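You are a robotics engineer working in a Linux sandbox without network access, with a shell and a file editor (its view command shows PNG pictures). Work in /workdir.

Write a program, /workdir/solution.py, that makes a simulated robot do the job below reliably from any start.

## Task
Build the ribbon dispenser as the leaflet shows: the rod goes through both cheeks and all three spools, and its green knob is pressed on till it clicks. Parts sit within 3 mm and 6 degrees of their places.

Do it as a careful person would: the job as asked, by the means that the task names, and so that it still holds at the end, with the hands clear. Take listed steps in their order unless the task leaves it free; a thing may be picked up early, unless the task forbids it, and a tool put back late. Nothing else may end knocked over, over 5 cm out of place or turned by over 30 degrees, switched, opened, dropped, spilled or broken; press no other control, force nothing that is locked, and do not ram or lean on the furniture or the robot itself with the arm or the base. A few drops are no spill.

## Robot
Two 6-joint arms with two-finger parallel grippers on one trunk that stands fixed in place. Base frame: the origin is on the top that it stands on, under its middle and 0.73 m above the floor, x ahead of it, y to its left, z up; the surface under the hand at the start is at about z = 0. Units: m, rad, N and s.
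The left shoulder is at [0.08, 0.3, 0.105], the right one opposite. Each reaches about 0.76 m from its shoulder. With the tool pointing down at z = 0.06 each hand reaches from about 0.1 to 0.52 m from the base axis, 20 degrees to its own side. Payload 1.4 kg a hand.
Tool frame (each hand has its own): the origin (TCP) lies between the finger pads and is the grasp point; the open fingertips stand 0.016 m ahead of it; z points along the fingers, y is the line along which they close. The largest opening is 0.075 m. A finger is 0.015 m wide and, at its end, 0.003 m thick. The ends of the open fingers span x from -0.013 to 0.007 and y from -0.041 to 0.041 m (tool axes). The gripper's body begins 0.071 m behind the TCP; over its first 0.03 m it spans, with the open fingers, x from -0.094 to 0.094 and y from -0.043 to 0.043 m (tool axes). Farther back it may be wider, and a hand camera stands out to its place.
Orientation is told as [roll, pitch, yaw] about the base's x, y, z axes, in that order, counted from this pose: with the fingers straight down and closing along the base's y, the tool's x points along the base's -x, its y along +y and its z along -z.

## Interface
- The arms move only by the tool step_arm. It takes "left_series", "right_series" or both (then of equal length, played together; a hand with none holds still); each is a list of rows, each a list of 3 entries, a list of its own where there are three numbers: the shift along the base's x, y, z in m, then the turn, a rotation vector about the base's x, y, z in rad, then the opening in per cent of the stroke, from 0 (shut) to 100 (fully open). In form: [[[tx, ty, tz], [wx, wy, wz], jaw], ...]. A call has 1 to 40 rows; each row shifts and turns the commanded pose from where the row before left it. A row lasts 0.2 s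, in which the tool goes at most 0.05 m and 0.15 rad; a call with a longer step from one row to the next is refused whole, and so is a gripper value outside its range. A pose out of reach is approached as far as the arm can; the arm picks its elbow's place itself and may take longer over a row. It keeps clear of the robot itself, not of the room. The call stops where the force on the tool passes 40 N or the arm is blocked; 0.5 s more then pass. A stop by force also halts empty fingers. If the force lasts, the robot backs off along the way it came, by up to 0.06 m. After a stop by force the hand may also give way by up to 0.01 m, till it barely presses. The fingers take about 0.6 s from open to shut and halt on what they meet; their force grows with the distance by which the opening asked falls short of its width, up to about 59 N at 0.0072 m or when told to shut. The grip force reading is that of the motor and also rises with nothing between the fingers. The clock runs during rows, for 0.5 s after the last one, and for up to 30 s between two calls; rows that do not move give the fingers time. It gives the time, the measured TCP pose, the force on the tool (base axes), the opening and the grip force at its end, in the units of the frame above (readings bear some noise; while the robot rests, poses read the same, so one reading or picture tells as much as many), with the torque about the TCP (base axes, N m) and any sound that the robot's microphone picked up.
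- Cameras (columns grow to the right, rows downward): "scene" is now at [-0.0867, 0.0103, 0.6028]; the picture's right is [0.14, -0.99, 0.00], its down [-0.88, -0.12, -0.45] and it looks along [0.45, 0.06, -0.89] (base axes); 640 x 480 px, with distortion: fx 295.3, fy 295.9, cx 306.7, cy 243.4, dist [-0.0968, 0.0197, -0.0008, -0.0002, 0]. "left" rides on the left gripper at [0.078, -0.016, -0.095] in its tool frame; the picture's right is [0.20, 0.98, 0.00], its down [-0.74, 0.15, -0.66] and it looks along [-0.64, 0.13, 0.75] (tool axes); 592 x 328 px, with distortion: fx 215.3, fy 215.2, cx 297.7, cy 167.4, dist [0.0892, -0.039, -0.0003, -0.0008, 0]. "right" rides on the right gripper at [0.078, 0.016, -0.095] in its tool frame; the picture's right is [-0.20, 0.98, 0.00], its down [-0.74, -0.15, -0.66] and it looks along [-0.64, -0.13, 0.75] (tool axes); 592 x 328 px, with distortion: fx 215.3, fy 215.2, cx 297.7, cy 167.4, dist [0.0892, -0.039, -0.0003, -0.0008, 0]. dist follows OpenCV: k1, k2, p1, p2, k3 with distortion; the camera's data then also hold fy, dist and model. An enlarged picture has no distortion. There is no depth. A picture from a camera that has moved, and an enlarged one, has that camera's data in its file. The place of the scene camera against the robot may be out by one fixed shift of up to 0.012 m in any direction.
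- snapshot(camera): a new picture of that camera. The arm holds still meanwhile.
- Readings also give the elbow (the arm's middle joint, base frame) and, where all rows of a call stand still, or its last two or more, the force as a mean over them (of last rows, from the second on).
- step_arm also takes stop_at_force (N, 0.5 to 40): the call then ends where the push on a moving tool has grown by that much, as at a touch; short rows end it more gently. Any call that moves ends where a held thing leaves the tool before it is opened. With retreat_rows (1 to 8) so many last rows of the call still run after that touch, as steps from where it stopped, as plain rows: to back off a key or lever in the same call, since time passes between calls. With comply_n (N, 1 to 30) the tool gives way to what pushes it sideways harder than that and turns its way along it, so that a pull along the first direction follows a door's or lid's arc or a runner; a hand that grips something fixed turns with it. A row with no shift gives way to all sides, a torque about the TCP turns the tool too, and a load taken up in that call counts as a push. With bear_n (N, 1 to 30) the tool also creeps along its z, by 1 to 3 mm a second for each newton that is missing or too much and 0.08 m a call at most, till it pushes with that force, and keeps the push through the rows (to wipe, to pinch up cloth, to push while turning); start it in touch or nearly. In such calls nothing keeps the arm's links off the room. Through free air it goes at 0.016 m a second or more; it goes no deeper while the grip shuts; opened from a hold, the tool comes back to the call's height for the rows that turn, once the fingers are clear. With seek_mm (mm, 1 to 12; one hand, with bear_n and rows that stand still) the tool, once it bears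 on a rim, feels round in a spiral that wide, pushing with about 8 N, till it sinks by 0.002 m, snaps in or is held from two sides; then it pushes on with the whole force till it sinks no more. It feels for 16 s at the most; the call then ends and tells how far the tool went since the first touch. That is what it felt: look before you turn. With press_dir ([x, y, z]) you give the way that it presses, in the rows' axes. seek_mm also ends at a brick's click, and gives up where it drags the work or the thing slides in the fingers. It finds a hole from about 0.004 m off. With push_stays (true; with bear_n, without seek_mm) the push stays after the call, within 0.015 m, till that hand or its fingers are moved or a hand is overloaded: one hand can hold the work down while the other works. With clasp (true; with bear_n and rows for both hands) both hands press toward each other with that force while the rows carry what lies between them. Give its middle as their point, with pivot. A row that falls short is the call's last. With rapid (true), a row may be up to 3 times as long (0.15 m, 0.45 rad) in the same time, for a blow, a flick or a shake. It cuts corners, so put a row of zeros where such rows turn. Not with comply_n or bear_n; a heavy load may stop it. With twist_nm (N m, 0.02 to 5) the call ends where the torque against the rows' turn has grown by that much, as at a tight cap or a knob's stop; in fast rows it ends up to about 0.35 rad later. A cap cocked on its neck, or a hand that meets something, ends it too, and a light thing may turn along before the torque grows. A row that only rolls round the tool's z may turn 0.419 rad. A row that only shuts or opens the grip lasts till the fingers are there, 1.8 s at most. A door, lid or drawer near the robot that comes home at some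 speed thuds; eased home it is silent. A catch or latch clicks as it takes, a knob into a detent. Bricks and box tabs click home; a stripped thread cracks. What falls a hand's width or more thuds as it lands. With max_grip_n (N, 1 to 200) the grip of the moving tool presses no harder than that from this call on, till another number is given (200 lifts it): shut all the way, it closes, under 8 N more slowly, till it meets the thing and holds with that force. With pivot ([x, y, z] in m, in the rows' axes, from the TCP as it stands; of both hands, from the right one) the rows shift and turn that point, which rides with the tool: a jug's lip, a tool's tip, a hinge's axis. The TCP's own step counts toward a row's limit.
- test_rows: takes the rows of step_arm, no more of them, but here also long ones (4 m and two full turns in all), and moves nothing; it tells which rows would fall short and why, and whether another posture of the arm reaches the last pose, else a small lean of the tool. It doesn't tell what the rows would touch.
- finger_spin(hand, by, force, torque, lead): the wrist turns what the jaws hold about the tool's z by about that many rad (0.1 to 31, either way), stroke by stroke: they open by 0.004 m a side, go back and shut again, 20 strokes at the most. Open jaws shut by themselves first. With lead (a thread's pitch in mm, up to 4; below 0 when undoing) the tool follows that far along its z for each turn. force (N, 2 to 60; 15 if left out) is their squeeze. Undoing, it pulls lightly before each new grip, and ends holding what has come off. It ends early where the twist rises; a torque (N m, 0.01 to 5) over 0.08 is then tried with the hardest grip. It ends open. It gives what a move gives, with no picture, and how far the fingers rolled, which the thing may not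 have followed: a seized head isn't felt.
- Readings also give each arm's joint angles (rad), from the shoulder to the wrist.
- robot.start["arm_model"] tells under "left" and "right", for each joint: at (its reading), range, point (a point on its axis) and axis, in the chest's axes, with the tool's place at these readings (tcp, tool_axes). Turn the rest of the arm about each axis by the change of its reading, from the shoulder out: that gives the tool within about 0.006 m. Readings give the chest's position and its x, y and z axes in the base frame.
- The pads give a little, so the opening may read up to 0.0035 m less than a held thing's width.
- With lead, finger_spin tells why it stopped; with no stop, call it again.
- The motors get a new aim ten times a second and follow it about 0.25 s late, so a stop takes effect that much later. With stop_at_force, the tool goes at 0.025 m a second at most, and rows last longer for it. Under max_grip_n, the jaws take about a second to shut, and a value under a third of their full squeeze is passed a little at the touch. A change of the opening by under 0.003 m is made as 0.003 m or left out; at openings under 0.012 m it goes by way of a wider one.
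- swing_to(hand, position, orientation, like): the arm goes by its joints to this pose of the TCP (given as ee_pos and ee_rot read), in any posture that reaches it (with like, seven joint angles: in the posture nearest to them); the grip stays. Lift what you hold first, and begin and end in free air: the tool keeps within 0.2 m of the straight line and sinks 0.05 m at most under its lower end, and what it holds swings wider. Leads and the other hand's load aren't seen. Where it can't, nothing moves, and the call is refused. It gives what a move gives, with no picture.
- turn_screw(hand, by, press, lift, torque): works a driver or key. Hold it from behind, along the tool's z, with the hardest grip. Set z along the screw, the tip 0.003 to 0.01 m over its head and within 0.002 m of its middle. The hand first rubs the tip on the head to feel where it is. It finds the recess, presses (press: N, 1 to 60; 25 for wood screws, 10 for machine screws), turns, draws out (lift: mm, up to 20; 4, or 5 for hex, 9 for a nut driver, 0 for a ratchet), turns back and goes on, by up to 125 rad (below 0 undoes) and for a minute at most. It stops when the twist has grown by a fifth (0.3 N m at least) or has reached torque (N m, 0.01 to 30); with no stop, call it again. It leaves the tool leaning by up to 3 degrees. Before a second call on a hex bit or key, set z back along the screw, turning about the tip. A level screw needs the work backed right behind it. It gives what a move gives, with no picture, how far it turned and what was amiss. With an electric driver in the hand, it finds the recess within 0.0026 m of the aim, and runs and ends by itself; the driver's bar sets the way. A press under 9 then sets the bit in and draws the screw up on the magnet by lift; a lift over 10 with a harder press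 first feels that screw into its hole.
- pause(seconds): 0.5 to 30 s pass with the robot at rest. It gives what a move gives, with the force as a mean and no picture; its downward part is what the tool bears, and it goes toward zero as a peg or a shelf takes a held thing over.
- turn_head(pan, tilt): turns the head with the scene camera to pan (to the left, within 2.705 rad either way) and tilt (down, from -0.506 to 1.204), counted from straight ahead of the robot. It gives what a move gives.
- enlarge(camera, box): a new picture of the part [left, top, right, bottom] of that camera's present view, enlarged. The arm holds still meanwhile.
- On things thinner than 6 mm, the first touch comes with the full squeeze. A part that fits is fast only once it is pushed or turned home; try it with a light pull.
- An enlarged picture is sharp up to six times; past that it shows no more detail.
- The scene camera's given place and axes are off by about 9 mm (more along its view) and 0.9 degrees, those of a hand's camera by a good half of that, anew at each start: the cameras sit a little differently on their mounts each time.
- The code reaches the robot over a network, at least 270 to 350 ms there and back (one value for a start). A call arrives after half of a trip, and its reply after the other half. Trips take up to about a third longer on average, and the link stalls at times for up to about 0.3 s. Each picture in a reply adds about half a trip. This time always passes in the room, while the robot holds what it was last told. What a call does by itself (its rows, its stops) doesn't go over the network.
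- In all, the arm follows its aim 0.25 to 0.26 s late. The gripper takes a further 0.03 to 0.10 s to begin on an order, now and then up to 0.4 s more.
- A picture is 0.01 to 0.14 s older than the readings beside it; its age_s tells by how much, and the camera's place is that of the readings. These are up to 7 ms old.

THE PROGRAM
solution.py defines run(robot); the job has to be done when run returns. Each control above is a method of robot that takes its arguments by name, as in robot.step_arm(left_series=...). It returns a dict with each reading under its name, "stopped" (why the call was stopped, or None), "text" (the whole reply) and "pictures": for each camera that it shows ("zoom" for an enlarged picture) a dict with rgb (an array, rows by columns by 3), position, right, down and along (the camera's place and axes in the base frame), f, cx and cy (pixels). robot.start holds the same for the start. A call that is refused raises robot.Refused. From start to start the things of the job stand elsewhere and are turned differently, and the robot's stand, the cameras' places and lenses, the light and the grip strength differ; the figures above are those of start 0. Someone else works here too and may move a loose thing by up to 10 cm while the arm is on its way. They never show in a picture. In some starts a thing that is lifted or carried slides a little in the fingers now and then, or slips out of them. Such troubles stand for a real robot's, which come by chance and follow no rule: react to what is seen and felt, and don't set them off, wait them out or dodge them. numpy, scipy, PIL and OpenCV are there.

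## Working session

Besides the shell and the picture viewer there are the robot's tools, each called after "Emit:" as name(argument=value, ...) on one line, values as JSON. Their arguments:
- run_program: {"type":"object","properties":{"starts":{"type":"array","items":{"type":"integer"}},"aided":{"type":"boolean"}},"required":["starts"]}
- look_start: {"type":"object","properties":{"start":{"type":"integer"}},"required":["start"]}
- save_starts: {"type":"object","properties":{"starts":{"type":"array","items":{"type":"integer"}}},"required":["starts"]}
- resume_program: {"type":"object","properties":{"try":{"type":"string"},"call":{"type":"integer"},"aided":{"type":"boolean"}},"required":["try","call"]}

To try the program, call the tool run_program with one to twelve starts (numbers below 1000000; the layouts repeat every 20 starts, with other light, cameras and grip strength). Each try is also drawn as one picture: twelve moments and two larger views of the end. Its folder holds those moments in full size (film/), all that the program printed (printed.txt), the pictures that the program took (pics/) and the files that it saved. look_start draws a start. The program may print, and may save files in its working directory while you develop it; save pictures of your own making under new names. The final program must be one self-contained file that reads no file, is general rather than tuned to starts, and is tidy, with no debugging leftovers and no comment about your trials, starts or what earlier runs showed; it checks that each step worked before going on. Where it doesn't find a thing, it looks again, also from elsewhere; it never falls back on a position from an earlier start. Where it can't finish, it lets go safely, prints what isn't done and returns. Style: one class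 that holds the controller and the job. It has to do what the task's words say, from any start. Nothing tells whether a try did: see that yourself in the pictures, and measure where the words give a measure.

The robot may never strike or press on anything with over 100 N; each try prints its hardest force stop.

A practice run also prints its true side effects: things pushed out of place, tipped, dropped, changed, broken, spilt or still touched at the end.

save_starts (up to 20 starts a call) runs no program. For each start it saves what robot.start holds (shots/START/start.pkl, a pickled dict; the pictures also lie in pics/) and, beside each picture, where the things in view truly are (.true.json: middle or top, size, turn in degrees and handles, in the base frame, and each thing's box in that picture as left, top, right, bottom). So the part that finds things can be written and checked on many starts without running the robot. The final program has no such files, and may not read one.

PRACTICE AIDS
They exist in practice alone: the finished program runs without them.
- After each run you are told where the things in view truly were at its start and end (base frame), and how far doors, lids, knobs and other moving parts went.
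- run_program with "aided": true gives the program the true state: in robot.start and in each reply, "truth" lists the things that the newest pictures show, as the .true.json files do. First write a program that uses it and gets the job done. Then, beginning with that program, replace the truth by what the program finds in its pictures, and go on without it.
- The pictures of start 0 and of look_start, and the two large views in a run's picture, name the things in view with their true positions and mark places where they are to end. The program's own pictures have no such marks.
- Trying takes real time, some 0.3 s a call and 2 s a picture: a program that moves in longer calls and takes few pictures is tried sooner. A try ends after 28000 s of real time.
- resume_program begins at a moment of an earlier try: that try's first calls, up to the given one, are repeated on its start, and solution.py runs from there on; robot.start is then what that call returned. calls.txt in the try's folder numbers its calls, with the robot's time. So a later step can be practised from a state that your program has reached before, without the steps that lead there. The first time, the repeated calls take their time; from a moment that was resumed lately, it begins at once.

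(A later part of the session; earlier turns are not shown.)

```bash
cd /workdir && sed -n 1,420p src/g_control.py
```

```text
# ---------------------------------------------------------------- the robot at work

class DispenserBuilder:
    """Keeps a model of the hands and the parts, fits it to what the cameras see and moves by it."""

    def __init__(self, robot):
        self.robot, self.reading = robot, robot.start
        self.shapes, self.things = all_shapes(), {}
        self.hands, self.cameras, self.clicked = {}, {}, False
        for name in HANDS:
            hand = self.hands[name] = body(name + " hand", None, None, self.read_pose(name), slack(8, 3))
            hand.arm = arm_model(robot.start["arm_model"][name], robot.start["chest position"])
            hand.links = body(name + " arm", None, None, frame(), slack(0, 0))
            hand.errors, hand.opening, hand.load, hand.grip = np.zeros(9), STROKE, None, None
            hand.command, hand.sag, hand.push, hand.side = hand.local, np.zeros(6), np.zeros(3), np.sign(hand.local[1, 3])
        for name, picture in robot.start["pictures"].items():
            camera = self.cameras[name] = body(name, None, self.hands.get(name), camera_pose(picture), slack(0, 0))
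            camera.picture, camera.table = picture, table_colour(picture["rgb"])
        shoulders = [hand.arm.points[0] for hand in self.hands.values()]
        self.stand = body("stand", stand_shape(shoulders), None, frame(), slack(0, 0))
        self.follow_readings()

    # ------------------------------------------------------------ readings and motion

    def read_pose(self, hand):
        axes = Rotation.from_euler("xyz", self.reading[hand + "_ee_rot"]).as_matrix() @ DOWN
        return frame(self.reading[hand + "_ee_pos"], axes)

    def angles(self, hand):
        return np.array(self.reading[hand + "_joint angles"])[JOINTS]

    def gap(self, hand):
        return self.reading[hand + "_finger_gap"]

    def error_effect(self, hand, angles):
        """How offsets of the six joints and of the arm's foot move the tool away from its reading."""
        return np.c_[forward(self.hands[hand].arm, angles[None])[1][0], np.eye(6, 3)]

    def follow_readings(self):
        for name, hand in self.hands.items():
            error = self.error_effect(name, self.angles(name)) @ hand.errors
            hand.local = hand.expected = nudge(self.read_pose(name), error)
            hand.shape = hand_shape(self.gap(name), self.cameras[name].local)
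            hand.links.shape = arm_shape(hand.arm, self.angles(name))

    def learn_errors(self):
        for name, hand in self.hands.items():
            effect = self.error_effect(name, self.angles(name))
            spread = effect * np.r_[[1.0 * DEG] * 6, [2 * MM] * 3] ** 2
            hand.errors = hand.errors + spread.T @ np.linalg.solve(spread @ effect.T, twist_to(hand.expected, hand.local))
            note("   hand", name, show(twist_to(hand.expected, hand.local)), "error", show(twist_to(self.read_pose(name), hand.local)), self.angles(name).tolist()) if not np.allclose(hand.expected, hand.local) else None
            hand.expected = hand.local

    def aims(self, hand, poses):
        """The commands at which the tool truly comes to rest in these poses, pushing with the hand's set force."""
        gripper, read = self.hands[hand], poses
        for _ in range(3 if poses else 0):
            angles, margin = solve_arm(gripper.arm, read)
            angles[margin < -0.3] = self.angles(hand)
            read = [nudge(pose, -self.error_effect(hand, row) @ gripper.errors) for pose, row in zip(poses, angles)]
        if poses and gripper.push.any():
            read = forward(gripper.arm, angles + gripper.push @ forward(gripper.arm, angles)[1][:, :3] / STIFFNESS)[0]
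        return [nudge(pose, -gripper.sag) for pose in read]

    def commands(self, hand, path, pace, shake):
        """Commands that lead through these poses at pace metres a row; a fading shake frees the joints' friction."""
        poses = [self.hands[hand].command]
        for goal in self.aims(hand, path):
            last, twist = poses[-1], twist_to(poses[-1], goal)
            count = 1 + int(max(np.linalg.norm(twist[:3]) / pace, np.linalg.norm(twist[3:]) / min(0.14, 12 * pace)))
            poses += [nudge(last, twist * (k + 1) / count) for k in range(count)]
        if shake:
            poses += poses[-1:] * 5
            quiver = self.error_effect(hand, self.angles(hand))[:, :6] @ [1, 1, -1, 1, 1, 1] * shake
            sizes = [(-1) ** k * min(k, 1, (len(poses) - 1 - k) / 5) for k in range(len(poses))]
            poses = [nudge(pose, size * quiver) for pose, size in zip(poses, sizes)]
        return poses

    def move(self, paths, pace=0.03, shake=0.0, **options):
        """Leads one hand or both along their paths; tells whether they went all the way."""
        series = {}
        for name, path in paths.items():
            hand, poses = self.hands[name], self.commands(name, path, pace, shake)
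            steps = [twist_to(*pair).tolist() for pair in zip(poses, poses[1:] or poses)]
            series[name + "_series"] = [[step[:3], step[3:], float(100 * hand.opening / STROKE)] for step in steps]
            hand.command = poses[-1]
        length = max(map(len, series.values()))
        for rows in series.values():
            rows += [[[0, 0, 0], [0, 0, 0], rows[-1][2]]] * (length - len(rows))
        for first in range(0, length, 40):
            self.reading = self.robot.step_arm(**{key: rows[first:first + 40] for key, rows in series.items()}, **options)
            short = self.reading["stopped"] or "out of reach" in self.reading["text"]
            if short:
                for name in paths:
                    self.hands[name].command = self.read_pose(name)
                break
        self.follow_readings()
        return not short

    def route(self, hand, goal, height=0.115):
        """Up, over by the joints at a safe height, and down to the goal."""
        arm, start = self.hands[hand].arm, self.hands[hand].local
        ends = []
        for pose in (start, goal):
            lifts = np.linspace(max(height - pose[2, 3], 0), 0, 8)
            angles, margin = solve_arm(arm, [raised(pose, lift) for lift in lifts])
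            ends.append(angles[np.argmax(np.minimum(margin, 0.03))])
        count = 2 + int(np.abs(ends[1] - ends[0]).max() / 0.13)
        return [*forward(arm, np.linspace(*ends, count))[0], goal]

    def park(self, *hands):
        paths = {}
        for hand in hands:
            side = self.hands[hand].side
            goal = frame(self.hands[hand].arm.points[0] * [1, 1, 0] + [0.15, 0.11 * side, 0.13], tool_axes(10 * side, 0))
            if np.linalg.norm(twist_to(self.hands[hand].local, goal)[:3]) > 0.02:
                paths[hand] = self.route(hand, goal)
        if paths:
            self.move(paths, 0.045)

    def watch(self, hand):
        """Brings a free hand to where its camera looks along the base from that hand's end."""
        gripper, middle = self.hands[hand], where(self.things["base"])[:3, 3]
        busy = np.clip((self.hands[other_hand(hand)].local[1, 3] - middle[1]) * gripper.side, 0, 0.08)
        spot = np.array([max(middle[0], 0.27), middle[1] + (0.21 + busy) * gripper.side, 0.115])
        goal = frame(spot, tool_axes(heading(middle - spot) / DEG, 25))
        gripper.opening = STROKE
        if np.linalg.norm(twist_to(gripper.local, goal)[:3]) > 0.03:
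            self.go(hand, self.route(hand, goal), 0.04)

    # ------------------------------------------------------------ looking

    def scene(self):
        robot = [part for hand in self.hands.values() for part in (hand, hand.links)]
        return [*self.things.values(), *robot, self.stand]

    def view(self, camera, points=None, margin=0.015):
        """A new picture, enlarged round the points if there are any."""
        if points is None:
            picture = self.robot.snapshot(camera=camera)["pictures"][camera]
        else:
            box = zoom_box(self.cameras[camera], points, margin)
            picture = self.robot.enlarge(camera=camera, box=box)["pictures"]["zoom"]
        return make_view(picture, self.cameras[camera])

    def calibrate(self):
        """Finds how the hands' cameras sit by their own fingers, and the scene camera by the plates under the arms."""
        scene_camera = self.cameras["scene"]
        self.robot.turn_head(pan=0.0, tilt=float(88 * DEG - np.arctan(235 / scene_camera.picture["f"])))
        self.park(*HANDS)
        picture = self.robot.snapshot(camera="scene")["pictures"]["scene"]
        scene_camera.table = table_colour(picture["rgb"])
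        attach(scene_camera, None, camera_pose(picture), slack(10, 0.6))
        views = [make_view(picture, scene_camera)]
        search(views, [self.stand], [self.stand], scene_camera, slack(12, 0.5), (5, 3, 2))
        refine(views, [self.stand], [self.stand], (10, 6, 4))
        ends = self.stand.shape.edges[:, :3]
        self.stand.views = [self.view("scene", ends[side * ends[:, 1] > 0], 0.03) for side in (1, -1)]
        refine(self.stand.views, [self.stand], [self.stand], (20, 10, 5, 3))
        for name, hand in self.hands.items():
            camera = self.cameras[name]
            camera.slack = slack(4, 0.3)
            views = [self.view(name, apply(hand.local, [[0, -0.05, 0], [0, 0.05, 0]]), 0.025)]
            search(views, [hand], [hand], camera, camera.slack)
            refine(views, [hand], [hand])
            attach(camera, hand, where(camera), slack(0, 0))

    def family(self, root):
        return [thing for thing in self.things.values() if rides_on(thing, root)]

    def fit_board(self, board, guess, turns, view):
        """Fits a board, with what it bears, from a guess turned in each way; tells how much the best fit shows."""
        family, fits = self.family(board), []
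        for turn in [*turns, turns[0]]:
            for thing in family:
                thing.local = thing.expected
            board.local = guess @ frame(axes=rot(Z * turn * DEG))
            search([view], family, self.scene(), board, SHIFTED)
            board.expected = board.local
            refine([view], family, self.scene(), free=family)
            fits.append((np.mean([thing.seen for thing in family]), [thing.local for thing in family]))
            if fits[-1][0] == max(fit[0] for fit in fits):
                guess = board.local @ frame(axes=rot(-Z * turn * DEG))
        share, places = max(fits, key=lambda fit: fit[0])
        for thing, place in zip(family, places):
            thing.local = place
        board.expected = board.local
        note("try", board.name, np.array([f[0] for f in fits]), versus(board))
        return share

    def find_board(self, name, overview):
        """Looks for a board on the whole table; gives the enlarged view in which it was found."""
        board = self.things[name]
        others = [where(self.things[other])[:3, 3] for other in BOARDS if other in self.things and other != name]
        for guess in board_guesses(overview, name, 5):
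            if any(np.linalg.norm(guess[:3, 3] - other) < 0.05 for other in others):
                continue
            board.local = guess
            view = self.view("scene", np.vstack([corners(thing) for thing in self.family(board)]), 0.025)
            if self.fit_board(board, guess, (0, 90 if name == "rack" else 180), view) > 0.45:
                return view
        raise RuntimeError(f"the {name} is not in sight")

    def survey(self):
        """Finds the base and the holders with their parts, then fixes the scene camera's place by all of them."""
        overview, views = self.view("scene"), list(self.stand.views)
        for name in BOARDS:
            board = self.things[name] = body(name, self.shapes[name], None, frame(), ON_TABLE)
            for part, (holder, place, play) in WAITING.items():
                if holder == name:
                    self.things[part] = body(part, self.shapes[part], board, frame(np.array(place) * MM), play)
            views.append(self.find_board(name, overview))
        refine(views, [self.stand, *self.things.values()], self.scene(), (5, 4, 3, 2.5))
        for thing in [self.cameras["scene"], *(self.things[name] for name in BOARDS)]:
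            thing.expected = thing.local
        self.cameras["scene"].slack = slack(0, 0)

    def look(self, cameras, root, *held):
        """Fits a thing with all that it bears, the held parts and the hands whose cameras are used to new pictures."""
        standing, scene = self.family(root), self.scene()
        things = standing + list(held)
        views = [self.view(camera, np.vstack([corners(thing) for thing in things])) for camera in cameras]
        hands = [view.camera.parent for view in views if view.camera.parent is not None]
        for view in views:
            mover = view.camera.parent or root
            spreads = [3 * root.slack] * 2 if mover is root else [mover.slack / 2, mover.slack] * 3
            lock_on([view], standing, scene, mover, spreads)
            found, due = np.sum([thing.seen_by[view.camera.name] for thing in standing], 0)
            if found < 0.35 * due - 10:
                note(fit_report([view], standing, scene))
                self.follow_readings()
                raise RuntimeError(f"the {root.name} is not where it was")
        for load in held:
            lock_on(views, [load], scene, load, [load.slack, 2.5 * load.slack] * 2)
            load.expected = load.local
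        refine(views, things, scene, (4, 3, 2.5), things + hands)
        note(fit_report(views, things, scene))
        self.learn_errors()
        if root.name in BOARDS:
            root.local = frame(root.local[:3, 3] * [1, 1, 0], rot(Z * heading(root.local[:3, 0])))
        root.expected = root.local

    # ------------------------------------------------------------ handling parts

    def easiest(self, hand, name, poses, grip, opening):
        """Of these poses of a part, the one at which the hand best manages this grip: its cost and its index."""
        arm, tools = self.hands[hand].arm, np.array(poses) @ grip.pose
        lean, tilt = np.arcsin(np.abs(tools[:, 2, 1]).clip(0, 1)) / DEG, np.arctan2(-tools[:, 2, 0], -tools[:, 2, 2]) / DEG
        upright = np.flatnonzero((lean < 25) & (np.abs(tilt) < 62))
        if not len(upright):
            return np.inf, None
        both = [raised(tool, lift) for tool in tools[upright] for lift in (0, HOVER)]
        margin = solve_arm(arm, both)[1].reshape(-1, 2).min(1)
        cost = np.abs(tilt[upright] - grip.tilt) / 40 + lean[upright] / 15 + 2 * ramp(margin, 0.35, 0.05) ** 2
        others = [thing for thing in self.things.values() if not rides_on(thing, self.things[name])] + [self.stand]
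        for k in np.argsort(cost):
            if margin[k] > 0.06 and clearance(apply(tools[upright[k]], self.bulk(hand, opening)), others) > MM / 2:
                return cost[k] + grip.cost, upright[k]
        return np.inf, None

    def bulk(self, hand, opening):
        if (hand, opening) not in self.shapes:
            self.shapes[hand, opening] = hand_points(opening, self.cameras[hand].local)
        return self.shapes[hand, opening]

    def best_carry(self, name, start, goal, hands, final):
        """The easiest hand and grip that take a part from one pose to another."""
        best = SimpleNamespace(cost=np.inf)
        starts, goals = equivalents(name, start), equivalents(name, goal)
        for hand in hands:
            for grip in grips(name):
                take, first = self.easiest(hand, name, starts, grip, grip.opening) if grip.final or not final else (np.inf, None)
                put, last = self.easiest(hand, name, goals, grip, grip.width + 0.005) if take < best.cost else (np.inf, None)
                if take + 2 * put < best.cost:
                    best = SimpleNamespace(cost=take + 2 * put, hand=hand, grip=grip, goal=goals[last],
                                           turn=inverse(start) @ starts[first])
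        return best

    def go(self, hand, path, pace=0.03, **options):
        """Moves a hand and makes sure that it got there with its load."""
        arrived = self.move({hand: path}, pace, **options)
        load = self.hands[hand].load
        if load is not None and self.gap(hand) < self.hands[hand].grip.width - 0.005:
            raise RuntimeError(f"the {load.name} has left the hand")
        if not arrived or path and np.linalg.norm(twist_to(self.hands[hand].local, path[-1])[:3]) > 0.02:
            raise RuntimeError(f"the {hand} hand did not get to its place")

    def settle(self, hand, pose, shake=0.014):
        """Brings a hand to rest and learns how far from its command it hangs."""
        self.go(hand, [pose], 0.006, shake=shake)
        sag = np.clip(twist_to(self.hands[hand].command, self.read_pose(hand)), -MOST_SAG, MOST_SAG)
        self.hands[hand].sag += 0.6 * (sag - self.hands[hand].sag)
        note("   sag", show(self.hands[hand].sag), "miss", show(twist_to(pose, self.hands[hand].local)))

    def set_fingers(self, hand, opening, **options):
        self.hands[hand].opening = opening
        self.move({hand: []}, **options)

    def pick(self, name, carry, force):
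        thing, hand, grip = self.things[name], self.hands[carry.hand], carry.grip
        root = lineage(thing)[-1]

        def aim():
            return where(thing) @ carry.turn @ grip.pose

        hand.opening = STROKE
        self.go(carry.hand, self.route(carry.hand, raised(aim(), HOVER + 0.015)), 0.04)
        self.settle(carry.hand, raised(aim(), HOVER + 0.015))
        self.look(["scene", carry.hand], root)
        hand.opening, above = grip.opening, 4 * MM * (name == "knob")
        self.go(carry.hand, [raised(aim(), HOVER), raised(aim(), above)], 0.006)
        self.look([carry.hand], root)
        self.go(carry.hand, [raised(aim(), above)], 0.006, shake=0.009)
        if above:
            self.set_fingers(carry.hand, grip.width + 3 * MM)
            self.go(carry.hand, [aim()], 0.002, shake=0.004)
        self.set_fingers(carry.hand, 0, max_grip_n=force)
        if abs(self.gap(carry.hand) - grip.width + MM) > 4 * MM:
            raise RuntimeError(f"the fingers missed the {name}")
        held = inverse(hand.local) @ where(thing) @ carry.turn
        held = frame(axes=turn_between((held @ grip.pose)[:3, 1], Y)) @ held
        held[1, 3] -= (held @ grip.pose)[1, 3]
        closing = np.abs(grip.pose[:3, 1]) > 0.5
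        turn = np.where(closing, 5, 0.7) * [name in (*CHEEKS, "base"), 1, 1]
        attach(thing, hand, hand.local @ held, slack(np.where(closing, 0.5, 3), turn))
        hand.load, hand.grip = thing, grip

    def tool_for(self, hand, pose):
        """The tool's pose that brings its load to this pose."""
        return pose @ inverse(self.hands[hand].load.local)

    def release(self, *hands):
        """Eases the hands off their loads, opens them a little and draws them up."""
        self.move({hand: [self.hands[hand].local] for hand in hands}, 0.004)
        for hand in hands:
            self.hands[hand].opening, self.hands[hand].load = min(self.gap(hand) + 0.008, STROKE), None
        self.move({hand: [] for hand in hands})
        self.move({hand: [raised(self.hands[hand].local, HOVER + 0.01)] for hand in hands}, 0.012)

    # ------------------------------------------------------------ the job

    def obstacles(self):
        found = [(np.zeros(2), 0.0, np.array([0.045, 0.045]), 0.3)]
        for name in ("rack", "spool rest", "rod rest"):
            board = self.things[name]
            top = max(corners(thing)[:, 2].max() for thing in self.family(board))
            found.append((board.local[:2, 3], heading(board.local[:3, 0]), np.array(BOARDS[name]) * MM, top))
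        return found

    def base_move(self, start, end, obstacles):
        """The hand, grip and way that bring the base to its work place, or as near it as one grip can."""
        best = SimpleNamespace(cost=np.inf)
        short = wrap(end[2] - start[2])
        for turn in (short, short - np.sign(short) * 2 * np.pi):
            way, tops = base_way(start, np.r_[end[:2], start[2] + turn], obstacles)
            lift = np.clip(tops[tops < 0.2].max(initial=0) + 0.012, 0.03, 0.085)
            poses = [frame((x, y, lift), rot(Z * yaw)) for x, y, yaw in [start, *way]]
            for hand in HANDS:
                for grip in grips("base"):
                    take, _ = self.easiest(hand, "base", [self.things["base"].local], grip, STROKE)
                    margin = np.minimum.accumulate(solve_arm(self.hands[hand].arm, np.array(poses) @ grip.pose)[1])
                    stops = np.flatnonzero((margin[1:] > 0.1) & ((tops == 0) | (np.arange(len(way)) == len(way) - 1)))
                    if not len(stops):
                        continue
                    last = stops[-1]
                    rest = np.abs(way[last] - way[-1]) @ [10, 10, 1]
                    cost = 0.1 * take + 10 * (rest > 1e-6) + rest + 0.3 * abs(turn) + 20 * lift - min(margin[last + 1], 0.4)
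                    if cost < best.cost:
                        best = SimpleNamespace(cost=cost, hand=hand, grip=grip, turn=frame(), poses=poses[:last + 2])
        return best

    def place_base(self):
        base = self.things["base"]
        for _ in range(4):
            obstacles = self.obstacles()
            start, end = np.r_[base.local[:2, 3], heading(base.local[:3, 0])], work_place(obstacles)
            if np.linalg.norm(end[:2] - start[:2]) < 0.015 and abs(wrap(end[2] - start[2])) < 8 * DEG:
                return
            carry = self.base_move(start, end, obstacles)
            if carry.cost == np.inf:
                break
            note("base", start, end, carry.hand, carry.cost, carry.poses[-1][:3, 3])
            self.park(*set(HANDS) - {carry.hand})
            self.pick("base", carry, 45)
            down = raised(carry.poses[-1], -carry.poses[-1][2, 3])
            path = [carry.poses[0], *carry.poses[:0:-2][::-1]]
            self.go(carry.hand, [self.tool_for(carry.hand, pose) for pose in path], 0.018)
            self.go(carry.hand, [self.tool_for(carry.hand, raised(down, -2 * MM))], 0.006)
            attach(base, None, down, ON_TABLE)
            self.release(carry.hand)
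            self.park(carry.hand)
            self.look(["scene"], base)
        raise RuntimeError("the base could not be brought between the arms")

    def in_base(self, name):
        return inverse(where(self.things["base"])) @ where(self.things[name])

    def stations(self, name):
        """Free places where a part can be put down, the best first: its holder there, if any, and its pose."""
        points = np.vstack([part.corners for part in self.shapes[name].solids])
        points = np.vstack([points, (points + points[::-1]) / 2])
        for holder, place in holder_places(name):
            others = [thing for thing in self.things.values() if thing.name not in (name, holder)]
            if clearance(apply(where(self.things[holder]) @ place, points), others) > 2 * MM:
                yield self.things[holder], where(self.things[holder]) @ place
        room = table_room(self.view("scene"))
        for pose in table_places(name):
            if room[tuple(((apply(pose, points)[:, :2] - MAP_LOW) / CELL).astype(int).T)].min() > 0.018:
                yield None, pose

    def lift(self, name, carry):
        self.park(other_hand(carry.hand))
        self.pick(name, carry, 200 if name in ("rod", "knob") else 40)
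        self.go(carry.hand, [raised(self.hands[carry.hand].local, 0.02)], 0.005)

    def set_down(self, hand, holder, pose):
        """Lowers the hand's load to a pose on a holder or on the table till it bears there, and lets it go."""
        load = self.hands[hand].load
```

```bash
cd /workdir && sed -n 421,900p src/g_control.py; cat dev/build.py dev/r_a.py dev/r_b.py dev/hooks.py dev/s.sh dev/l.sh dev/v.py dev/lib.py
```

```text
        self.go(hand, self.route(hand, self.tool_for(hand, raised(pose, HOVER)), 0.13))
        self.settle(hand, self.tool_for(hand, raised(pose, HOVER - 0.01)))
        if holder is not None:
            place = inverse(where(holder)) @ pose
            self.look(["scene", hand], holder, load)
            pose = where(holder) @ place
        for up in np.arange(9, -16, -3) * MM:
            self.go(hand, [self.tool_for(hand, raised(pose, up))], 0.003)
            if where(load)[2, 3] > pose[2, 3] + up + 3 * MM:
                break
        attach(load, holder, pose, LOOSE if holder is None else IN_TROUGH)
        self.release(hand)

    def bring_near(self, name, goal, hands):
        """Puts a part where one of these hands can take it in a grip that suits its goal."""
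        self.park(*HANDS)
        start, plans = where(self.things[name]), []
        for holder, pose in self.stations(name):
            onward = self.best_carry(name, pose, goal, hands, True)
            carry = self.best_carry(name, start, pose, HANDS, False) if onward.cost < np.inf else onward
            if carry.cost < np.inf:
                plans.append((carry.cost + onward.cost + (holder is None) + 0.05 * len(plans), carry, holder))
            if len(plans) == 10:
                break
        if not plans:
            raise RuntimeError(f"the {name} is out of reach")
        _, carry, holder = min(plans, key=lambda plan: plan[0])
        note("station", name, carry.hand, holder and holder.name, carry.goal[:3, 3] / MM, carry.goal[:3, 0], np.array([plan[0] for plan in plans]))
        self.lift(name, carry)
        self.set_down(carry.hand, holder, carry.goal)

    def fetch(self, name, seat, hands):
        """Picks a part up in a grip that suits this pose in the base's frame; gives the hand and the pose."""
        base = self.things["base"]
        for _ in range(3):
            carry = self.best_carry(name, where(self.things[name]), where(base) @ seat, hands, True)
            if carry.cost < np.inf:
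                note("carry", name, carry.hand, carry.cost)
                seat = inverse(where(base)) @ carry.goal
                self.lift(name, carry)
                return carry.hand, seat
            self.bring_near(name, where(base) @ seat, hands)
        raise RuntimeError(f"the {name} cannot be taken in a grip that suits its place")

    def lower_cheek(self, hand, seat):
        """Sets one corner of the tab into the slot, feeling across for it, then rights the cheek and pushes it home."""
        corner = frame(np.array([0, 20, -HOLE - TAB]) * MM)
        goal, outward = where(self.things["base"]) @ seat @ corner, np.sign(seat[0, 3] * seat[0, 0])

        def poses(*stops):
            return [self.tool_for(hand, goal @ frame(np.array([x * outward, y, z]) * MM, rot(-X * lean * DEG))
                                  @ inverse(corner)) for x, y, z, lean in stops]

        self.go(hand, poses((1.5, -3, 28, 7)), 0.005)
        for across in (0.5, -1.2, 2, -2.5):
            self.go(hand, poses((across, -3, 14, 7), (across, -3, 6, 7)), 0.002, shake=0.008)
            note("   corner", show(twist_to(frame(), inverse(goal) @ where(self.hands[hand].load) @ corner)))
            if (inverse(goal) @ where(self.hands[hand].load) @ corner)[2, 3] < 8.3 * MM:
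                break
        self.go(hand, poses((0, 0, 3, 7), (0, 4, 3, 5), (0, 3, 0, 0), (0, -2, -3, -1), (0, 0, -3, 0)), 0.0015, shake=0.008)

    def fit_part(self, name):
        """Sets a cheek into its slot or a spool into its bay."""
        base = self.things["base"]
        hand, seat = self.fetch(name, frame((PLACES[name], 0, AXIS)), HANDS)
        self.go(hand, self.route(hand, self.tool_for(hand, raised(where(base) @ seat, HOVER + 0.005)), 0.14))
        self.watch(other_hand(hand))
        for _ in range(5):
            self.settle(hand, self.tool_for(hand, raised(where(base) @ seat, HOVER)))
            self.look(CAMERAS, base, self.things[name])
            if name in CHEEKS:
                self.lower_cheek(hand, seat)
            else:
                path = [self.tool_for(hand, raised(where(base) @ seat, up * MM)) for up in (25, -2.5)]
                self.go(hand, path, 0.003, shake=0.008)
            self.go(hand, [self.hands[hand].local], 0.004)
            self.look(CAMERAS, base, self.things[name])
            miss = twist_to(seat, self.in_base(name))
            note("SEAT", name, show(miss))
            if np.linalg.norm(miss[:3]) < 3 * MM and miss[2] < 1.5 * MM:
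                attach(self.things[name], base, where(base) @ seat, IN_SLOT if name in CHEEKS else IN_BAY)
                return self.release(hand)
        raise RuntimeError(f"the {name} does not go into its place")

    def rod_at(self, tip, aside=(0, 0)):
        """The right tool's pose that holds the rod's tip at this x and this far aside from the axis (mm).

        The head is kept a little high: the near cheek rises with it, where a low head would lever the tip up."""
        swing = rot(np.cross(-X, [0, aside[0], aside[1] - 1.5]) * MM / ROD)
        place = frame((tip * MM + ROD, 0, AXIS + 1.7 * MM), swing @ self.hands["right"].roll)
        return self.tool_for("right", where(self.things["base"]) @ place)

    def rod_tip(self):
        """Where the rod's tip is: along the dispenser's axis and off it (mm)."""
        return (apply(self.in_base("rod"), -ROD * X) - AXIS * Z) / MM

    def slide_rod(self, tip, aside, cameras):
        """Slides the rod along the axis in short steps, so that it keeps its line, and looks where the tip got to."""
        start = self.rod_tip()[0]
        for x in np.linspace(start, tip, 3 + int(abs(tip - start) / 4))[1:]:
            self.settle("right", self.rod_at(x, aside), 0.0)
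        self.look(cameras, self.things["base"], self.things["rod"])
        note("TIP", tip, aside, self.rod_tip(), self.in_base("rod")[1:3, 0] / DEG, self.things["base"].local[:2, 3] / MM)
        return self.rod_tip()

    def push_rod(self):
        """Pushes the rod in hole by hole, trying round any hole that it misses."""
        stops = (74, 63, 53, 42, 22, 11, -15, -26, -45, -57, -69, -82)
        for before, behind in zip(stops, stops[1:]):
            for aside in PECKS:
                for _ in range(3):
                    if np.abs((self.rod_tip() - [before, *aside]) / [3, 1.5, 1.5]).max() > 1:
                        self.slide_rod(before, aside, ["scene", "left"])
                if self.slide_rod(behind, aside, ["scene", "left"])[0] < behind + 3.5:
                    break
            else:
                raise RuntimeError("the rod does not go through")

    def thread_rod(self):
        base, rod = self.things["base"], self.things["rod"]
        _, seat = self.fetch("rod", frame((0.088 + ROD, 0, AXIS)), ["right"])
        self.hands["right"].roll = seat[:3, :3]
        self.go("right", self.route("right", self.rod_at(100), 0.09))
        self.hands["left"].opening = STROKE
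        beyond = frame(np.minimum(base.local[:3, 3] + [0.12, 0.02, 0.12], 0.38), tool_axes(-115, 35))
        self.go("left", self.route("left", beyond), 0.04)
        checkpoint(self, "rod held")
        for tip in (90, 80, 74):
            self.slide_rod(tip, (0, 0), CAMERAS)
        rod.slack = ROD_GUIDED
        self.push_rod()
        attach(rod, base, where(base) @ frame((PLACES["rod"] + 2 * MM, 0, ROD_HEIGHT)), IN_HOLES)
        self.release("right")

    def knob_at(self, depth, aside=(0, 0)):
        """The left tool's pose that holds the knob this deep on the rod's tip, and aside from it (mm)."""
        tip = apply(self.in_base("rod"), -ROD * X)
        place = frame(tip + np.array([depth - 11, *aside]) * MM, self.hands["left"].roll)
        return self.tool_for("left", where(self.things["base"]) @ place)

    def knob_depth(self):
        note("KNOB", apply(self.in_base("rod"), -ROD * X) / MM - [0, 0, AXIS / MM], apply(self.in_base("knob"), 11 * MM * X) / MM - [0, 0, AXIS / MM], self.in_base("knob")[1:3, 0] / DEG, self.things["base"].local[:2, 3] / MM)
        return (apply(self.in_base("knob"), 11 * MM * X) - apply(self.in_base("rod"), -ROD * X))[0] / MM

    def slip_knob_on(self):
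        """Tries the knob's mouth round the rod's tip, a little high, since the wrist dips where it meets something."""
        base, rod, knob = (self.things[name] for name in ("base", "rod", "knob"))
        self.settle("left", self.knob_at(-15))
        self.look(["scene", "left"], base, rod, knob)
        for aside in 0.65 * PECKS + [0, 1.8]:
            self.settle("left", self.knob_at(-4, aside))
            self.look(["scene", "left"], base, rod, knob)
            self.go("left", [self.knob_at(-3, aside)], 0.002, shake=0.012)
            self.go("left", [self.knob_at(7, aside)], 0.002, shake=0.012)
            if self.knob_depth() > 3:
                return self.go("left", [self.knob_at(9, (aside[0] / 2, 0.5))], 0.002, shake=0.012)
        raise RuntimeError("the knob does not find the rod's tip")

    def squeeze(self):
        """Presses the hands toward each other, harder and harder till the knob clicks, and keeps them in line."""
        along = where(self.things["base"])[:3, 0]
        goals = {name: hand.local for name, hand in self.hands.items()}
        sags = {name: hand.sag.copy() for name, hand in self.hands.items()}
        force, rise = 0.0, 2.0
        while force > 0 or rise > 0:
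            force = max(force + rise, 0)
            for name, hand in self.hands.items():
                stray = twist_to(goals[name], hand.local)
                ahead = np.r_[along * (stray[:3] @ along), 0, 0, 0]
                goals[name] = nudge(goals[name], ahead * (name == "left"))
                hand.sag, hand.push = hand.sag + 0.4 * (stray - ahead), along * force * hand.side
            pressed = self.move({name: [goal] for name, goal in goals.items()}, 0.005)
            note("PRESS", force, *[show(twist_to(goals[name], self.hands[name].local)) for name in HANDS])
            self.clicked |= any(sound in str(self.reading.get("heard")) for sound in ("snap", "click"))
            if self.clicked or force >= 30 or not pressed:
                force, rise = force * pressed, -4.0
        for name, hand in self.hands.items():
            hand.sag, hand.push = sags[name], np.zeros(3)

    def press_knob(self):
        base, rod, knob = (self.things[name] for name in ("base", "rod", "knob"))
        _, seat = self.fetch("knob", frame((PLACES["knob"] - 0.025, 0, AXIS)), ["left"])
        self.hands["left"].roll = seat[:3, :3]
        self.go("left", self.route("left", self.knob_at(-30)))
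        self.pick("rod", self.best_carry("rod", where(rod), where(rod), ["right"], True), 200)
        rod.slack, short = ROD_GUIDED, self.in_base("rod")[0, 3] - PLACES["rod"] + MM
        self.go("right", [nudge(self.hands["right"].local, np.r_[-short * where(base)[:3, 0], 0, 0, 0])], 0.002, shake=0.01)
        checkpoint(self, "both held")
        self.slip_knob_on()
        self.squeeze()
        if not self.clicked:
            raise RuntimeError("the knob does not click")
        for part in (rod, knob):
            attach(part, base, where(base) @ frame((PLACES[part.name] + MM, 0, ROD_HEIGHT)), IN_HOLES)
        self.release(*HANDS)

    def missing(self):
        return [name for name in PLACES if self.things[name].parent is not self.things["base"]]

    def build(self):
        self.place_base()
        for name in self.missing():
            checkpoint(self, name)
            if name == "rod":
                self.thread_rod()
            elif name == "knob":
                self.press_knob()
            else:
                self.fit_part(name)
"""build.py [tail.py]: development build (with hooks); build.py final: the clean file."""
import glob,sys,re
src=''.join(open(f).read() for f in sorted(glob.glob('/workdir/src/*.py')))
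if sys.argv[1:]==['final']:
    src=re.sub(r'(?m)^ *(note|checkpoint)\(.*\n','',src)
else:
    src+=open('/workdir/dev/hooks.py').read()+'\n\n'+open(sys.argv[1]).read()
compile(src,'s','exec'); open('/workdir/solution.py','w').write(src); print(src.count('\n'),'lines')
def run(robot):
    job = DispenserBuilder(dev_start(robot))
    job.calibrate()
    job.survey()
    for k in range(2):
        try:
            job.build()
            break
        except RuntimeError as e:
            note("TROUBLE", e)
            checkpoint(job, "trouble")
            for c in CAMERAS:
                job.view(c)
            if any(h.load is not None for h in job.hands.values()) or "not where" not in str(e):
                return
            job.release(*HANDS)
            job.park(*HANDS)
            job.find_board(str(e)[4:-20], job.view("scene"))
    job.park(*HANDS)
    job.view("scene")
    checkpoint(job, "end")
    job.look(["scene"], job.things["base"])
    note("MISSING", job.missing())
def run(robot):
    job = resumed(robot, "024_start21", 150)
    job.build()
    job.park(*HANDS)
    job.look(["scene"], job.things["base"])


# ================================================================ development hooks
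import pickle as _pickle, time as _time, os as _os
np.set_printoptions(precision=2, suppress=True, linewidth=220)
DEV = SimpleNamespace(log=None, calls=0, t=0.0, truth={}, job=None, quiet=False)
TRUE_NAMES = {"dispenser base": "base", "dispenser rod": "rod", "end knob": "knob", "red ribbon spool": "red",
              "yellow ribbon spool": "yellow", "blue ribbon spool": "blue", "slotted rack": "rack"}


def note(*a):
    if DEV.log is None:
        print(*a)
    else:
        print(f"[{DEV.calls} {DEV.t:.0f}]", *a, file=DEV.log, flush=True)


def show(tw):
    return "(%.1f %.1f %.1f | %.1f %.1f %.1f)" % (*(tw[:3] / MM), *(tw[3:] / DEG))


def draw(view, things, scene, s=1):
    im = cv2.resize(view.rgb, None, fx=s, fy=s, interpolation=cv2.INTER_CUBIC)
    for t in things:
        e = visible_edges(view, [t], scene, 3, 1500)
        if not len(e.points):
            continue
        off, cl = find_edges(view, e, 2.5)
        for p, o, c in zip(e.pixels, off, cl):
            q = ((p + .5) * s - .5) * 16
            cv2.circle(im, (int(q[0]), int(q[1])), 12, (0, 255, 255) if abs(o) < 1.3 and c > .2 else (255, 0, 255), -1, cv2.LINE_AA, 4)
    return im


class Spy:
    def __init__(s, robot):
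        s._r, s.start, s.Refused = robot, robot.start, robot.Refused
        s._truth(robot.start)

    def _truth(s, r):
        if r.get("truth"):
            d = {}
            for t in r["truth"]:
                d.setdefault(TRUE_NAMES.get(t["name"], t["name"]), []).append(dict(t, call=DEV.calls))
            DEV.truth.update(d)

    def __getattr__(s, name):
        def call(**k):
            r = getattr(s._r, name)(**k)
            DEV.calls += 1
            DEV.t = r.get("t", DEV.t)
            s._truth(r)
            with open("trace.pkl", "ab") as f:
                _pickle.dump((DEV.calls, name, k, {a: b for a, b in r.items() if a != "pictures"}), f)
            for p in r.get("pictures", {}).values():
                p["call"] = DEV.calls
            if name == "step_arm":
                opts = {a: b for a, b in k.items() if "series" not in a}
                hands = [h for h in HANDS if h + "_series" in k]
                extra = [l for l in r["text"].split("\n") if l.strip() and l.split(":")[0] not in r]
                extra += [f"{a}: {b}" for a, b in r.items() if not a.startswith(("left", "right", "chest", "head", "t", "pictures", "stopped"))]
                note("  step", len(k[hands[0] + "_series"]), opts or "", *["%s %s F%s g%.1f/%.0f" % (h[0], np.array(r[h + "_ee_pos"]) * 1e3, np.array(r[h + "_ft_force"]), r[h + "_finger_gap"] * 1e3, r[h + "_grasp_force"]) for h in hands],
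                     "STOP " + r["stopped"] if r["stopped"] else "", *extra)
            return r
        return call


_make_view = make_view


def make_view(picture, camera):
    v = _make_view(picture, camera)
    v.call = picture.get("call", 0)
    return v


MIDDLE = {"rod": (-76, 0, 0), "base": (0, 0, 17.5), "rod rest": (0, 0, 12), "spool rest": (0, 0, 9), "rack": (0, 0, 7.5), "cheek 1": (0, 0, -8.5), "cheek 2": (0, 0, -8.5)}


def versus(thing):
    ts = DEV.truth.get("dispenser cheek" if thing.name in CHEEKS else thing.name)
    if not ts or DEV.calls - ts[0]["call"] > 3:
        return ""
    p = apply(where(thing), np.array(MIDDLE.get(thing.name, (0, 0, 0))) * MM)
    t = min(ts, key=lambda t: np.linalg.norm(p - t["centre"]))
    extra = " y%.1f" % wrap(heading(where(thing)[:3, 0]) / DEG - t["yaw"], 360 if thing.name == "base" else 90) if thing.name in (*BOARDS, *CHEEKS) else ""
    return "(%.1f %.1f %.1f%s%s)" % (*((p - t["centre"]) / MM), extra, " t%d" % t["tilt"] if t["tilt"] % 90 else "")


def fit_report(views, things, scene):
    if DEV.log is not None:
        for v in views:
            cv2.imwrite(f"fit/{v.call:03d}.jpg", draw(v, things, scene)[:, :, ::-1], [cv2.IMWRITE_JPEG_QUALITY, 88])
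    return " ".join(["  fit", ",".join(f"{v.camera.name[0]}{v.call}" for v in views), *["%s:%s%s" % (t.name.replace("cheek ", "c"), ",".join("%d" % (100 * a / b) if b > 9 else "-" for a, b in t.seen_by.values()), versus(t)) for t in things]])


def dump_state(job, path, extra=None):
    for v in job.stand.views:
        v.layers.clear(); v.smooth = v.rgb = None
    names = {id(v): k for k, v in job.shapes.items() if isinstance(k, str)}
    with open(path, "wb") as f:
        p = _pickle.Pickler(f); p.persistent_id = lambda o: names.get(id(o))
        p.dump(dict({k: v for k, v in job.__dict__.items() if k not in ("robot", "shapes")}, extra=extra))


def load_state(path, robot=None):
    job = DispenserBuilder.__new__(DispenserBuilder)
    if not hasattr(DEV, "shapes"):
        DEV.shapes = all_shapes()
    job.shapes, job.robot = dict(DEV.shapes), robot
    u = _pickle.Unpickler(open(path, "rb")); u.persistent_load = job.shapes.get
    job.__dict__.update(u.load())
    return job


def checkpoint(job, tag):
    if DEV.log is not None:
        dump_state(job, f"state/{DEV.calls:03d}.pkl")
    note("CHECKPOINT", tag)


_look = DispenserBuilder.look


def _logged_look(self, *a, **k):
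    if DEV.log is not None:
        dump_state(self, f"state/look{DEV.calls + 1:03d}.pkl", (a, k))
    return _look(self, *a, **k)


DispenserBuilder.look = _logged_look


def dev_start(robot):
    DEV.log = open("log.txt", "w")
    _os.makedirs("fit", exist_ok=True); _os.makedirs("state", exist_ok=True)
    return Spy(robot)


def resumed(robot, run, call):
    import glob
    DEV.calls = call
    return load_state(glob.glob(f"/workdir/runs/{run}*")[0] + f"/state/{call:03d}.pkl", dev_start(robot))
#!/bin/bash
# s.sh RUN [pattern] [width]: summary of all starts of a run
for d in /workdir/runs/$1*; do echo "== $(basename $d)"; grep -E "${2:-TROUBLE|MISSING|STOP|heard|station}" $d/log.txt | sed -E 's/ (red|yellow|blue):[^)]*\)//g; s/ +/ /g' | cut -c1-${3:-220}; grep -A30 Traceback $d/printed.txt | tail -4; done
#!/bin/bash
# l.sh [dir-glob] [egrep pattern] [width]
d=$(ls -d /workdir/runs/${1:-*}* | tail -1); grep -E "${2:-.}" $d/log.txt | cut -c1-${3:-200}; grep -A30 Traceback $d/printed.txt | tail -8
"""v.py cols width run:call,call run:call ... ; prefix call with p for the raw picture"""
import sys,glob,cv2
sys.path.insert(0,'/workdir/dev')
from mont import mont
from picmap import *
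ims=[];lab=[]
for a in sys.argv[3:]:
    r,cs=a.split(':'); d=rundir(r)
    for c in cs.split(','):
        f=(glob.glob(f'{d}/fit/{int(c):03d}.jpg') if c[0]!='p' else []) or [picfile(r,int(c.lstrip("p")))]
        if f: ims.append(cv2.imread(f[0])[:,:,::-1].copy()); lab.append(f'{r}:{c}')
mont(ims,int(sys.argv[1]),'/workdir/my/a.png',int(sys.argv[2]),lab)
import pickle,sys,time,glob,json,os
sys.path.insert(0,'/workdir/dev')
exec(compile(''.join(open(f).read() for f in sorted(glob.glob('/workdir/src/*.py')))+open('/workdir/dev/hooks.py').read(),'all','exec'))
from mont import mont
from picmap import rundir,picfile
def pic(n,call):
    f=picfile(n,call)
    return dict(json.load(open(f[:-3]+'json')),rgb=cv2.imread(f)[:,:,::-1].copy(),call=call)
class Replay:
    def __init__(s,n,call): s.n,s.call=n,call
    def enlarge(s,camera,box=None):
        s.call+=1; p=pic(s.n,s.call-1); return dict(pictures={'zoom':p,camera:p})
    snapshot=enlarge
def state(n,call,kind='look'): return load_state(f'{rundir(n)}/state/{kind}{call:03d}.pkl',Replay(n,call+(kind=='')))
def trace(n):
    f=open(rundir(n)+'/trace.pkl','rb'); out=[]
    while f.peek(1): out.append(pickle.load(f))
    return out
```

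```bash
cd /workdir && ls runs | tail -12; grep -nE "CHECKPOINT" runs/026*/log.txt; awk '/both held/,0' runs/026*/log.txt | grep -vE "lock|sag|hand " | cut -c1-230 | head -70
```

```text
018_start32
019_start32
020_start32
021_start32
022_start32
023_start32
024_start20
024_start21
024_start22
024_start26
025_start21
026_start21
1:[150 0] CHECKPOINT rod
20:[162 339] CHECKPOINT rod held
254:[265 460] CHECKPOINT knob
288:[287 508] CHECKPOINT both held
[287 508] CHECKPOINT both held
[288 510]   step 7  l [219.1 130.3  64.3] F[-2.6 -0.3 -1.7] g22.8/56 
[290 510]   fit s289,l290 base:92,95(-1.1 -0.2 -0.5 y-0.1) c1:93,93(-0.8 -0.1 0.2 y0.0) c2:84,-(-1.1 0.2 0.1 y-0.4 t1) red:70,59(-1.3 -0.0 0.2) yellow:90,54(-1.1 -0.0 0.9) blue:69,66(-1.3 0.6 0.5) rod:80,-(-0.3 0.4 0.1) knob:37,63
[291 516]   step 7  l [219.2 119.9  61.6] F[ 0.2 -0.6  0.4] g22.8/56 
[293 516]   fit s292,l293 base:91,95(-1.1 -0.3 -0.5 y-0.1) c1:96,83(-0.9 -0.1 0.0 y-0.1) c2:67,-(-1.2 -0.1 0.1 y-0.5 t1) red:68,36(-1.1 -0.1 0.8) yellow:88,76(-1.5 -0.0 0.2) blue:71,73(-1.4 0.5 0.6) rod:87,-(-1.4 0.2 0.3) knob:43,
[294 521]   step 7  l [219.2 115.5  61.4] F[-0.2 -0.3  0.2] g22.8/56 
[295 524]   step 10  l [217.6 112.1  60.4] F[0.3 1.8 0.9] g22.8/56 
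[295 524] KNOB [-80.91   0.17  -0.58] [-80.9   -0.61   0.54] [ 0.92 -1.22] [216.92  18.71]
[296 526]   step 7  l [219.7 115.9  59.6] F[-0.1  0.6  0.4] g22.8/56 
[298 526]   fit s297,l298 base:90,91(-1.1 -0.3 -0.5 y-0.1) c1:89,66(-0.8 -0.2 -0.1 y-0.1) c2:87,-(-1.2 -0.0 0.1 y-0.4 t1) red:70,35(-1.2 -0.1 0.8) yellow:90,64(-1.0 -0.0 0.7) blue:70,63(-1.4 0.5 0.5) rod:73,-(-1.1 1.4 0.2) knob:21
[299 532]   step 7  l [218.9 118.   60.3] F[ 0.5  0.1 -0.2] g22.8/56 
[300 535]   step 10  l [217.5 112.3  59.9] F[0.8 1.2 0.5] g22.8/56 
[300 535] KNOB [-82.63  -0.28  -0.52] [-80.04  -0.43  -0.53] [ 0.42 -1.03] [216.95  18.7 ]
[301 537]   step 7  l [217.4 118.4  63.2] F[0.1 0.  0.3] g22.8/56 
[303 537]   fit s302,l303 base:89,96(-1.0 -0.3 -0.5 y-0.1) c1:96,56(-0.9 -0.2 0.1 y-0.2) c2:87,-(-1.2 -0.0 0.1 y-0.2) red:71,33(-1.1 -0.1 0.9) yellow:94,73(-1.4 -0.0 0.2) blue:71,54(-1.5 0.5 0.7) rod:67,-(-1.3 0.4 0.4) knob:39,61(
[304 543]   step 7  l [217.  115.3  62.7] F[ 0.4  0.1 -0.1] g22.8/56 
[305 545]   step 10  l [217.6 109.1  61.5] F[ 0.2 -0.1 -0.6] g22.8/56 
[305 545] KNOB [-80.47  -0.33   0.1 ] [-77.87  -0.03   1.9 ] [ 0.6  -0.75] [216.96  18.72]
[306 548]   step 7  l [216.2 115.7  61.6] F[-0.3 -0.4 -0.3] g22.8/56 
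[308 548]   fit s307,l308 base:90,98(-1.0 -0.3 -0.5 y-0.1) c1:89,77(-0.9 -0.1 -0.9 y-0.1) c2:87,-(-1.1 0.0 0.1 y-0.3 t1) red:77,30(-1.4 -0.1 0.9) yellow:88,72(-1.4 -0.0 0.2) blue:73,67(-1.4 0.5 0.6) rod:70,-(-1.5 1.6 1.1) knob:32,
[309 553]   step 7  l [215.2 118.3  62.1] F[ 0.4  0.6 -0.3] g22.8/56 
[310 556]   step 10  l [214.6 113.   60.3] F[-0.4  1.7  0.3] g22.8/55 
[310 556] KNOB [-82.18  -0.35   0.44] [-81.13  -3.6    0.21] [ 0.5  -1.21] [216.96  18.71]
[311 558]   step 7  l [218.7 119.   62. ] F[-0.9 -0.3  0. ] g22.8/56 
[313 558]   fit s312,l313 base:91,97(-1.0 -0.3 -0.5 y-0.1) c1:94,72(-0.9 -0.2 -0.0 y-0.2) c2:86,-(-1.2 -0.1 0.1 y-0.2) red:72,47(-1.3 -0.0 0.4) yellow:94,73(-1.4 -0.0 0.5) blue:73,66(-1.3 0.5 0.5) rod:64,-(-1.3 -0.1 0.6) knob:37,6
[314 564]   step 8  l [219.7 115.   63. ] F[-0.2  0.5 -0.4] g22.8/56 
[315 567]   step 10  l [219.2 108.3  61.8] F[ 0.  -0.9 -0.7] g22.8/56 
[315 567] KNOB [-80.52   0.05   1.38] [-76.56   0.95   1.77] [ 0.06 -0.72] [216.97  18.72]
[316 569]   step 7  l [218.7 105.1  61.1] F[1.  0.1 0. ] g22.8/56 
[317 571]   step 3  l [218.7 104.6  61.1] F[-1.3  1.2 -0.5] g22.8/56 r [213.3 -58.6  59.6] F[-1.5 -2.9 -1.4] g22.8/56 
[317 571] PRESS 2.0 (-0.0 -0.5 0.0 | -0.0 -0.1 -0.2) (0.1 0.3 0.2 | 0.0 0.1 0.1)
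[318 572]   step 3  l [218.8 104.4  61.3] F[-0.3  3.1 -0.4] g22.8/56 r [214.2 -57.6  59.9] F[-0.1 -4.   0.8] g22.8/56 
[318 572] PRESS 4.0 (0.1 -0.2 0.2 | -0.1 0.1 -0.1) (1.0 1.3 0.4 | 0.1 -0.1 0.2)
[319 574]   step 3  l [218.6 103.9  61.6] F[ 0.   6.3 -0.3] g22.8/56 r [214.3 -57.2  60.1] F[ 0.6 -5.2 -0.6] g22.8/56 
[319 574] PRESS 6.0 (-0.1 -0.5 0.5 | -0.2 0.0 0.1) (1.1 1.7 0.6 | 0.1 -0.1 0.2)
[320 575]   step 3  l [218.5 103.7  61.8] F[1.9 7.1 1.3] g22.8/56 r [214.1 -56.6  60.3] F[-0.4 -8.8 -1.9] g22.8/56 
[320 575] PRESS 8.0 (-0.2 -0.2 0.7 | -0.3 0.1 -0.1) (1.0 2.3 0.8 | 0.2 -0.1 0.1)
[321 577]   step 3  l [218.3 103.3  61.6] F[-0.5  9.1 -0.3] g22.8/56 r [214.1 -56.4  60.2] F[  0.4 -10.2  -0.2] g22.8/56 
[321 577] PRESS 10.0 (-0.4 -0.4 0.5 | -0.2 0.1 -0.3) (1.0 2.5 0.7 | 0.3 -0.2 0.0)
[322 578]   step 3  l [218.1 102.5  61.5] F[-1.2 13.   0.6] g22.8/56 r [214.3 -56.1  60.3] F[  0.8 -12.4   0.6] g22.8/56 
[322 578] PRESS 12.0 (-0.6 -0.8 0.4 | -0.3 0.0 -0.0) (1.2 2.8 0.8 | 0.2 -0.2 0.1)
[323 580]   step 3  l [218.2 101.5  62. ] F[ 0.4 13.4  1. ] g22.8/55 r [214.4 -55.7  60.5] F[ -0.9 -13.2  -0.2] g22.8/56  heard: snap
[323 580] PRESS 14.0 (-0.5 -1.0 0.9 | -0.3 0.1 -0.1) (1.3 3.2 1.0 | 0.3 -0.3 0.0)
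[324 582]   step 5  l [218.2 101.9  61.5] F[-0.7  9.6  1.4] g22.8/56 r [213.9 -56.5  60.2] F[ 0.9 -8.8  1.5] g22.8/56 
[324 582] PRESS 10.0 (-0.5 0.4 0.5 | 0.4 0.1 -0.3) (0.8 2.4 0.7 | 0.0 -0.2 0.0)
[325 584]   step 5  l [218.1 102.7  61. ] F[-0.6  6.4  1.1] g22.8/56 r [213.1 -57.1  60. ] F[ 0.  -5.5  2.6] g22.8/55 
[325 584] PRESS 6.0 (-0.6 0.8 0.0 | 0.6 0.1 -0.1) (-0.0 1.8 0.5 | -0.1 -0.1 -0.1)
[326 585]   step 5  l [218.3 103.6  60.6] F[0.  2.9 4.1] g22.8/56 r [212.8 -58.   59.5] F[ 1.2 -2.   1.2] g22.8/56 
[326 585] PRESS 2.0 (-0.4 0.9 -0.4 | 0.4 0.0 -0.1) (-0.4 0.9 0.1 | -0.3 -0.0 0.0)
[327 587]   step 3  l [219.5 104.6  60.6] F[-0.3 -0.5  0.4] g22.8/56 r [213.2 -58.9  59.3] F[-0.3 -0.9  1.2] g22.8/56 
[327 587] PRESS 0 (0.8 1.0 -0.4 | 0.3 0.0 0.1) (0.0 -0.0 -0.1 | -0.2 -0.0 -0.1)
[328 588]   step 1  l [219.3 104.4  60.7] F[-1.1  0.2 -1.6] g22.8/56 r [213.7 -59.   59.5] F[-0.6 -0.1  0.1] g22.8/56 
[329 589]   step 1  l [219.5 104.8  60.7] F[-0.9  0.5  0. ] g31.0/0 r [213.8 -58.8  59.3] F[-0.4 -0.5 -0.6] g30.7/0 
[330 591]   step 4  l [221.  104.5 104.3] F[-1.7 -0.5 -2.6] g31.0/0 r [214.1 -57.6 102.7] F[ 0.  -0.9 -2. ] g30.7/0 
[331 597]   step 24  l [215.8 406.5 126.8] F[-0.7 -0.2  0. ] g31.0/0 r [ 216.7 -408.1  130.2] F[-0.8  0.5 -1.2] g30.7/0 
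[332 597]   fit s332 base:87(-1.1 -0.3 -0.5 y-0.2) rod:83(-1.2 -0.3 -0.2) knob:68(-0.8 -0.3 -0.2) c1:94(-0.8 -0.1 0.1 y-0.2) c2:92(-0.3 -0.2 0.2 y-0.5) red:69(-1.4 -0.1 0.4) yellow:95(-1.5 -0.1 0.5) blue:90(-1.5 0.4 0.6)
```

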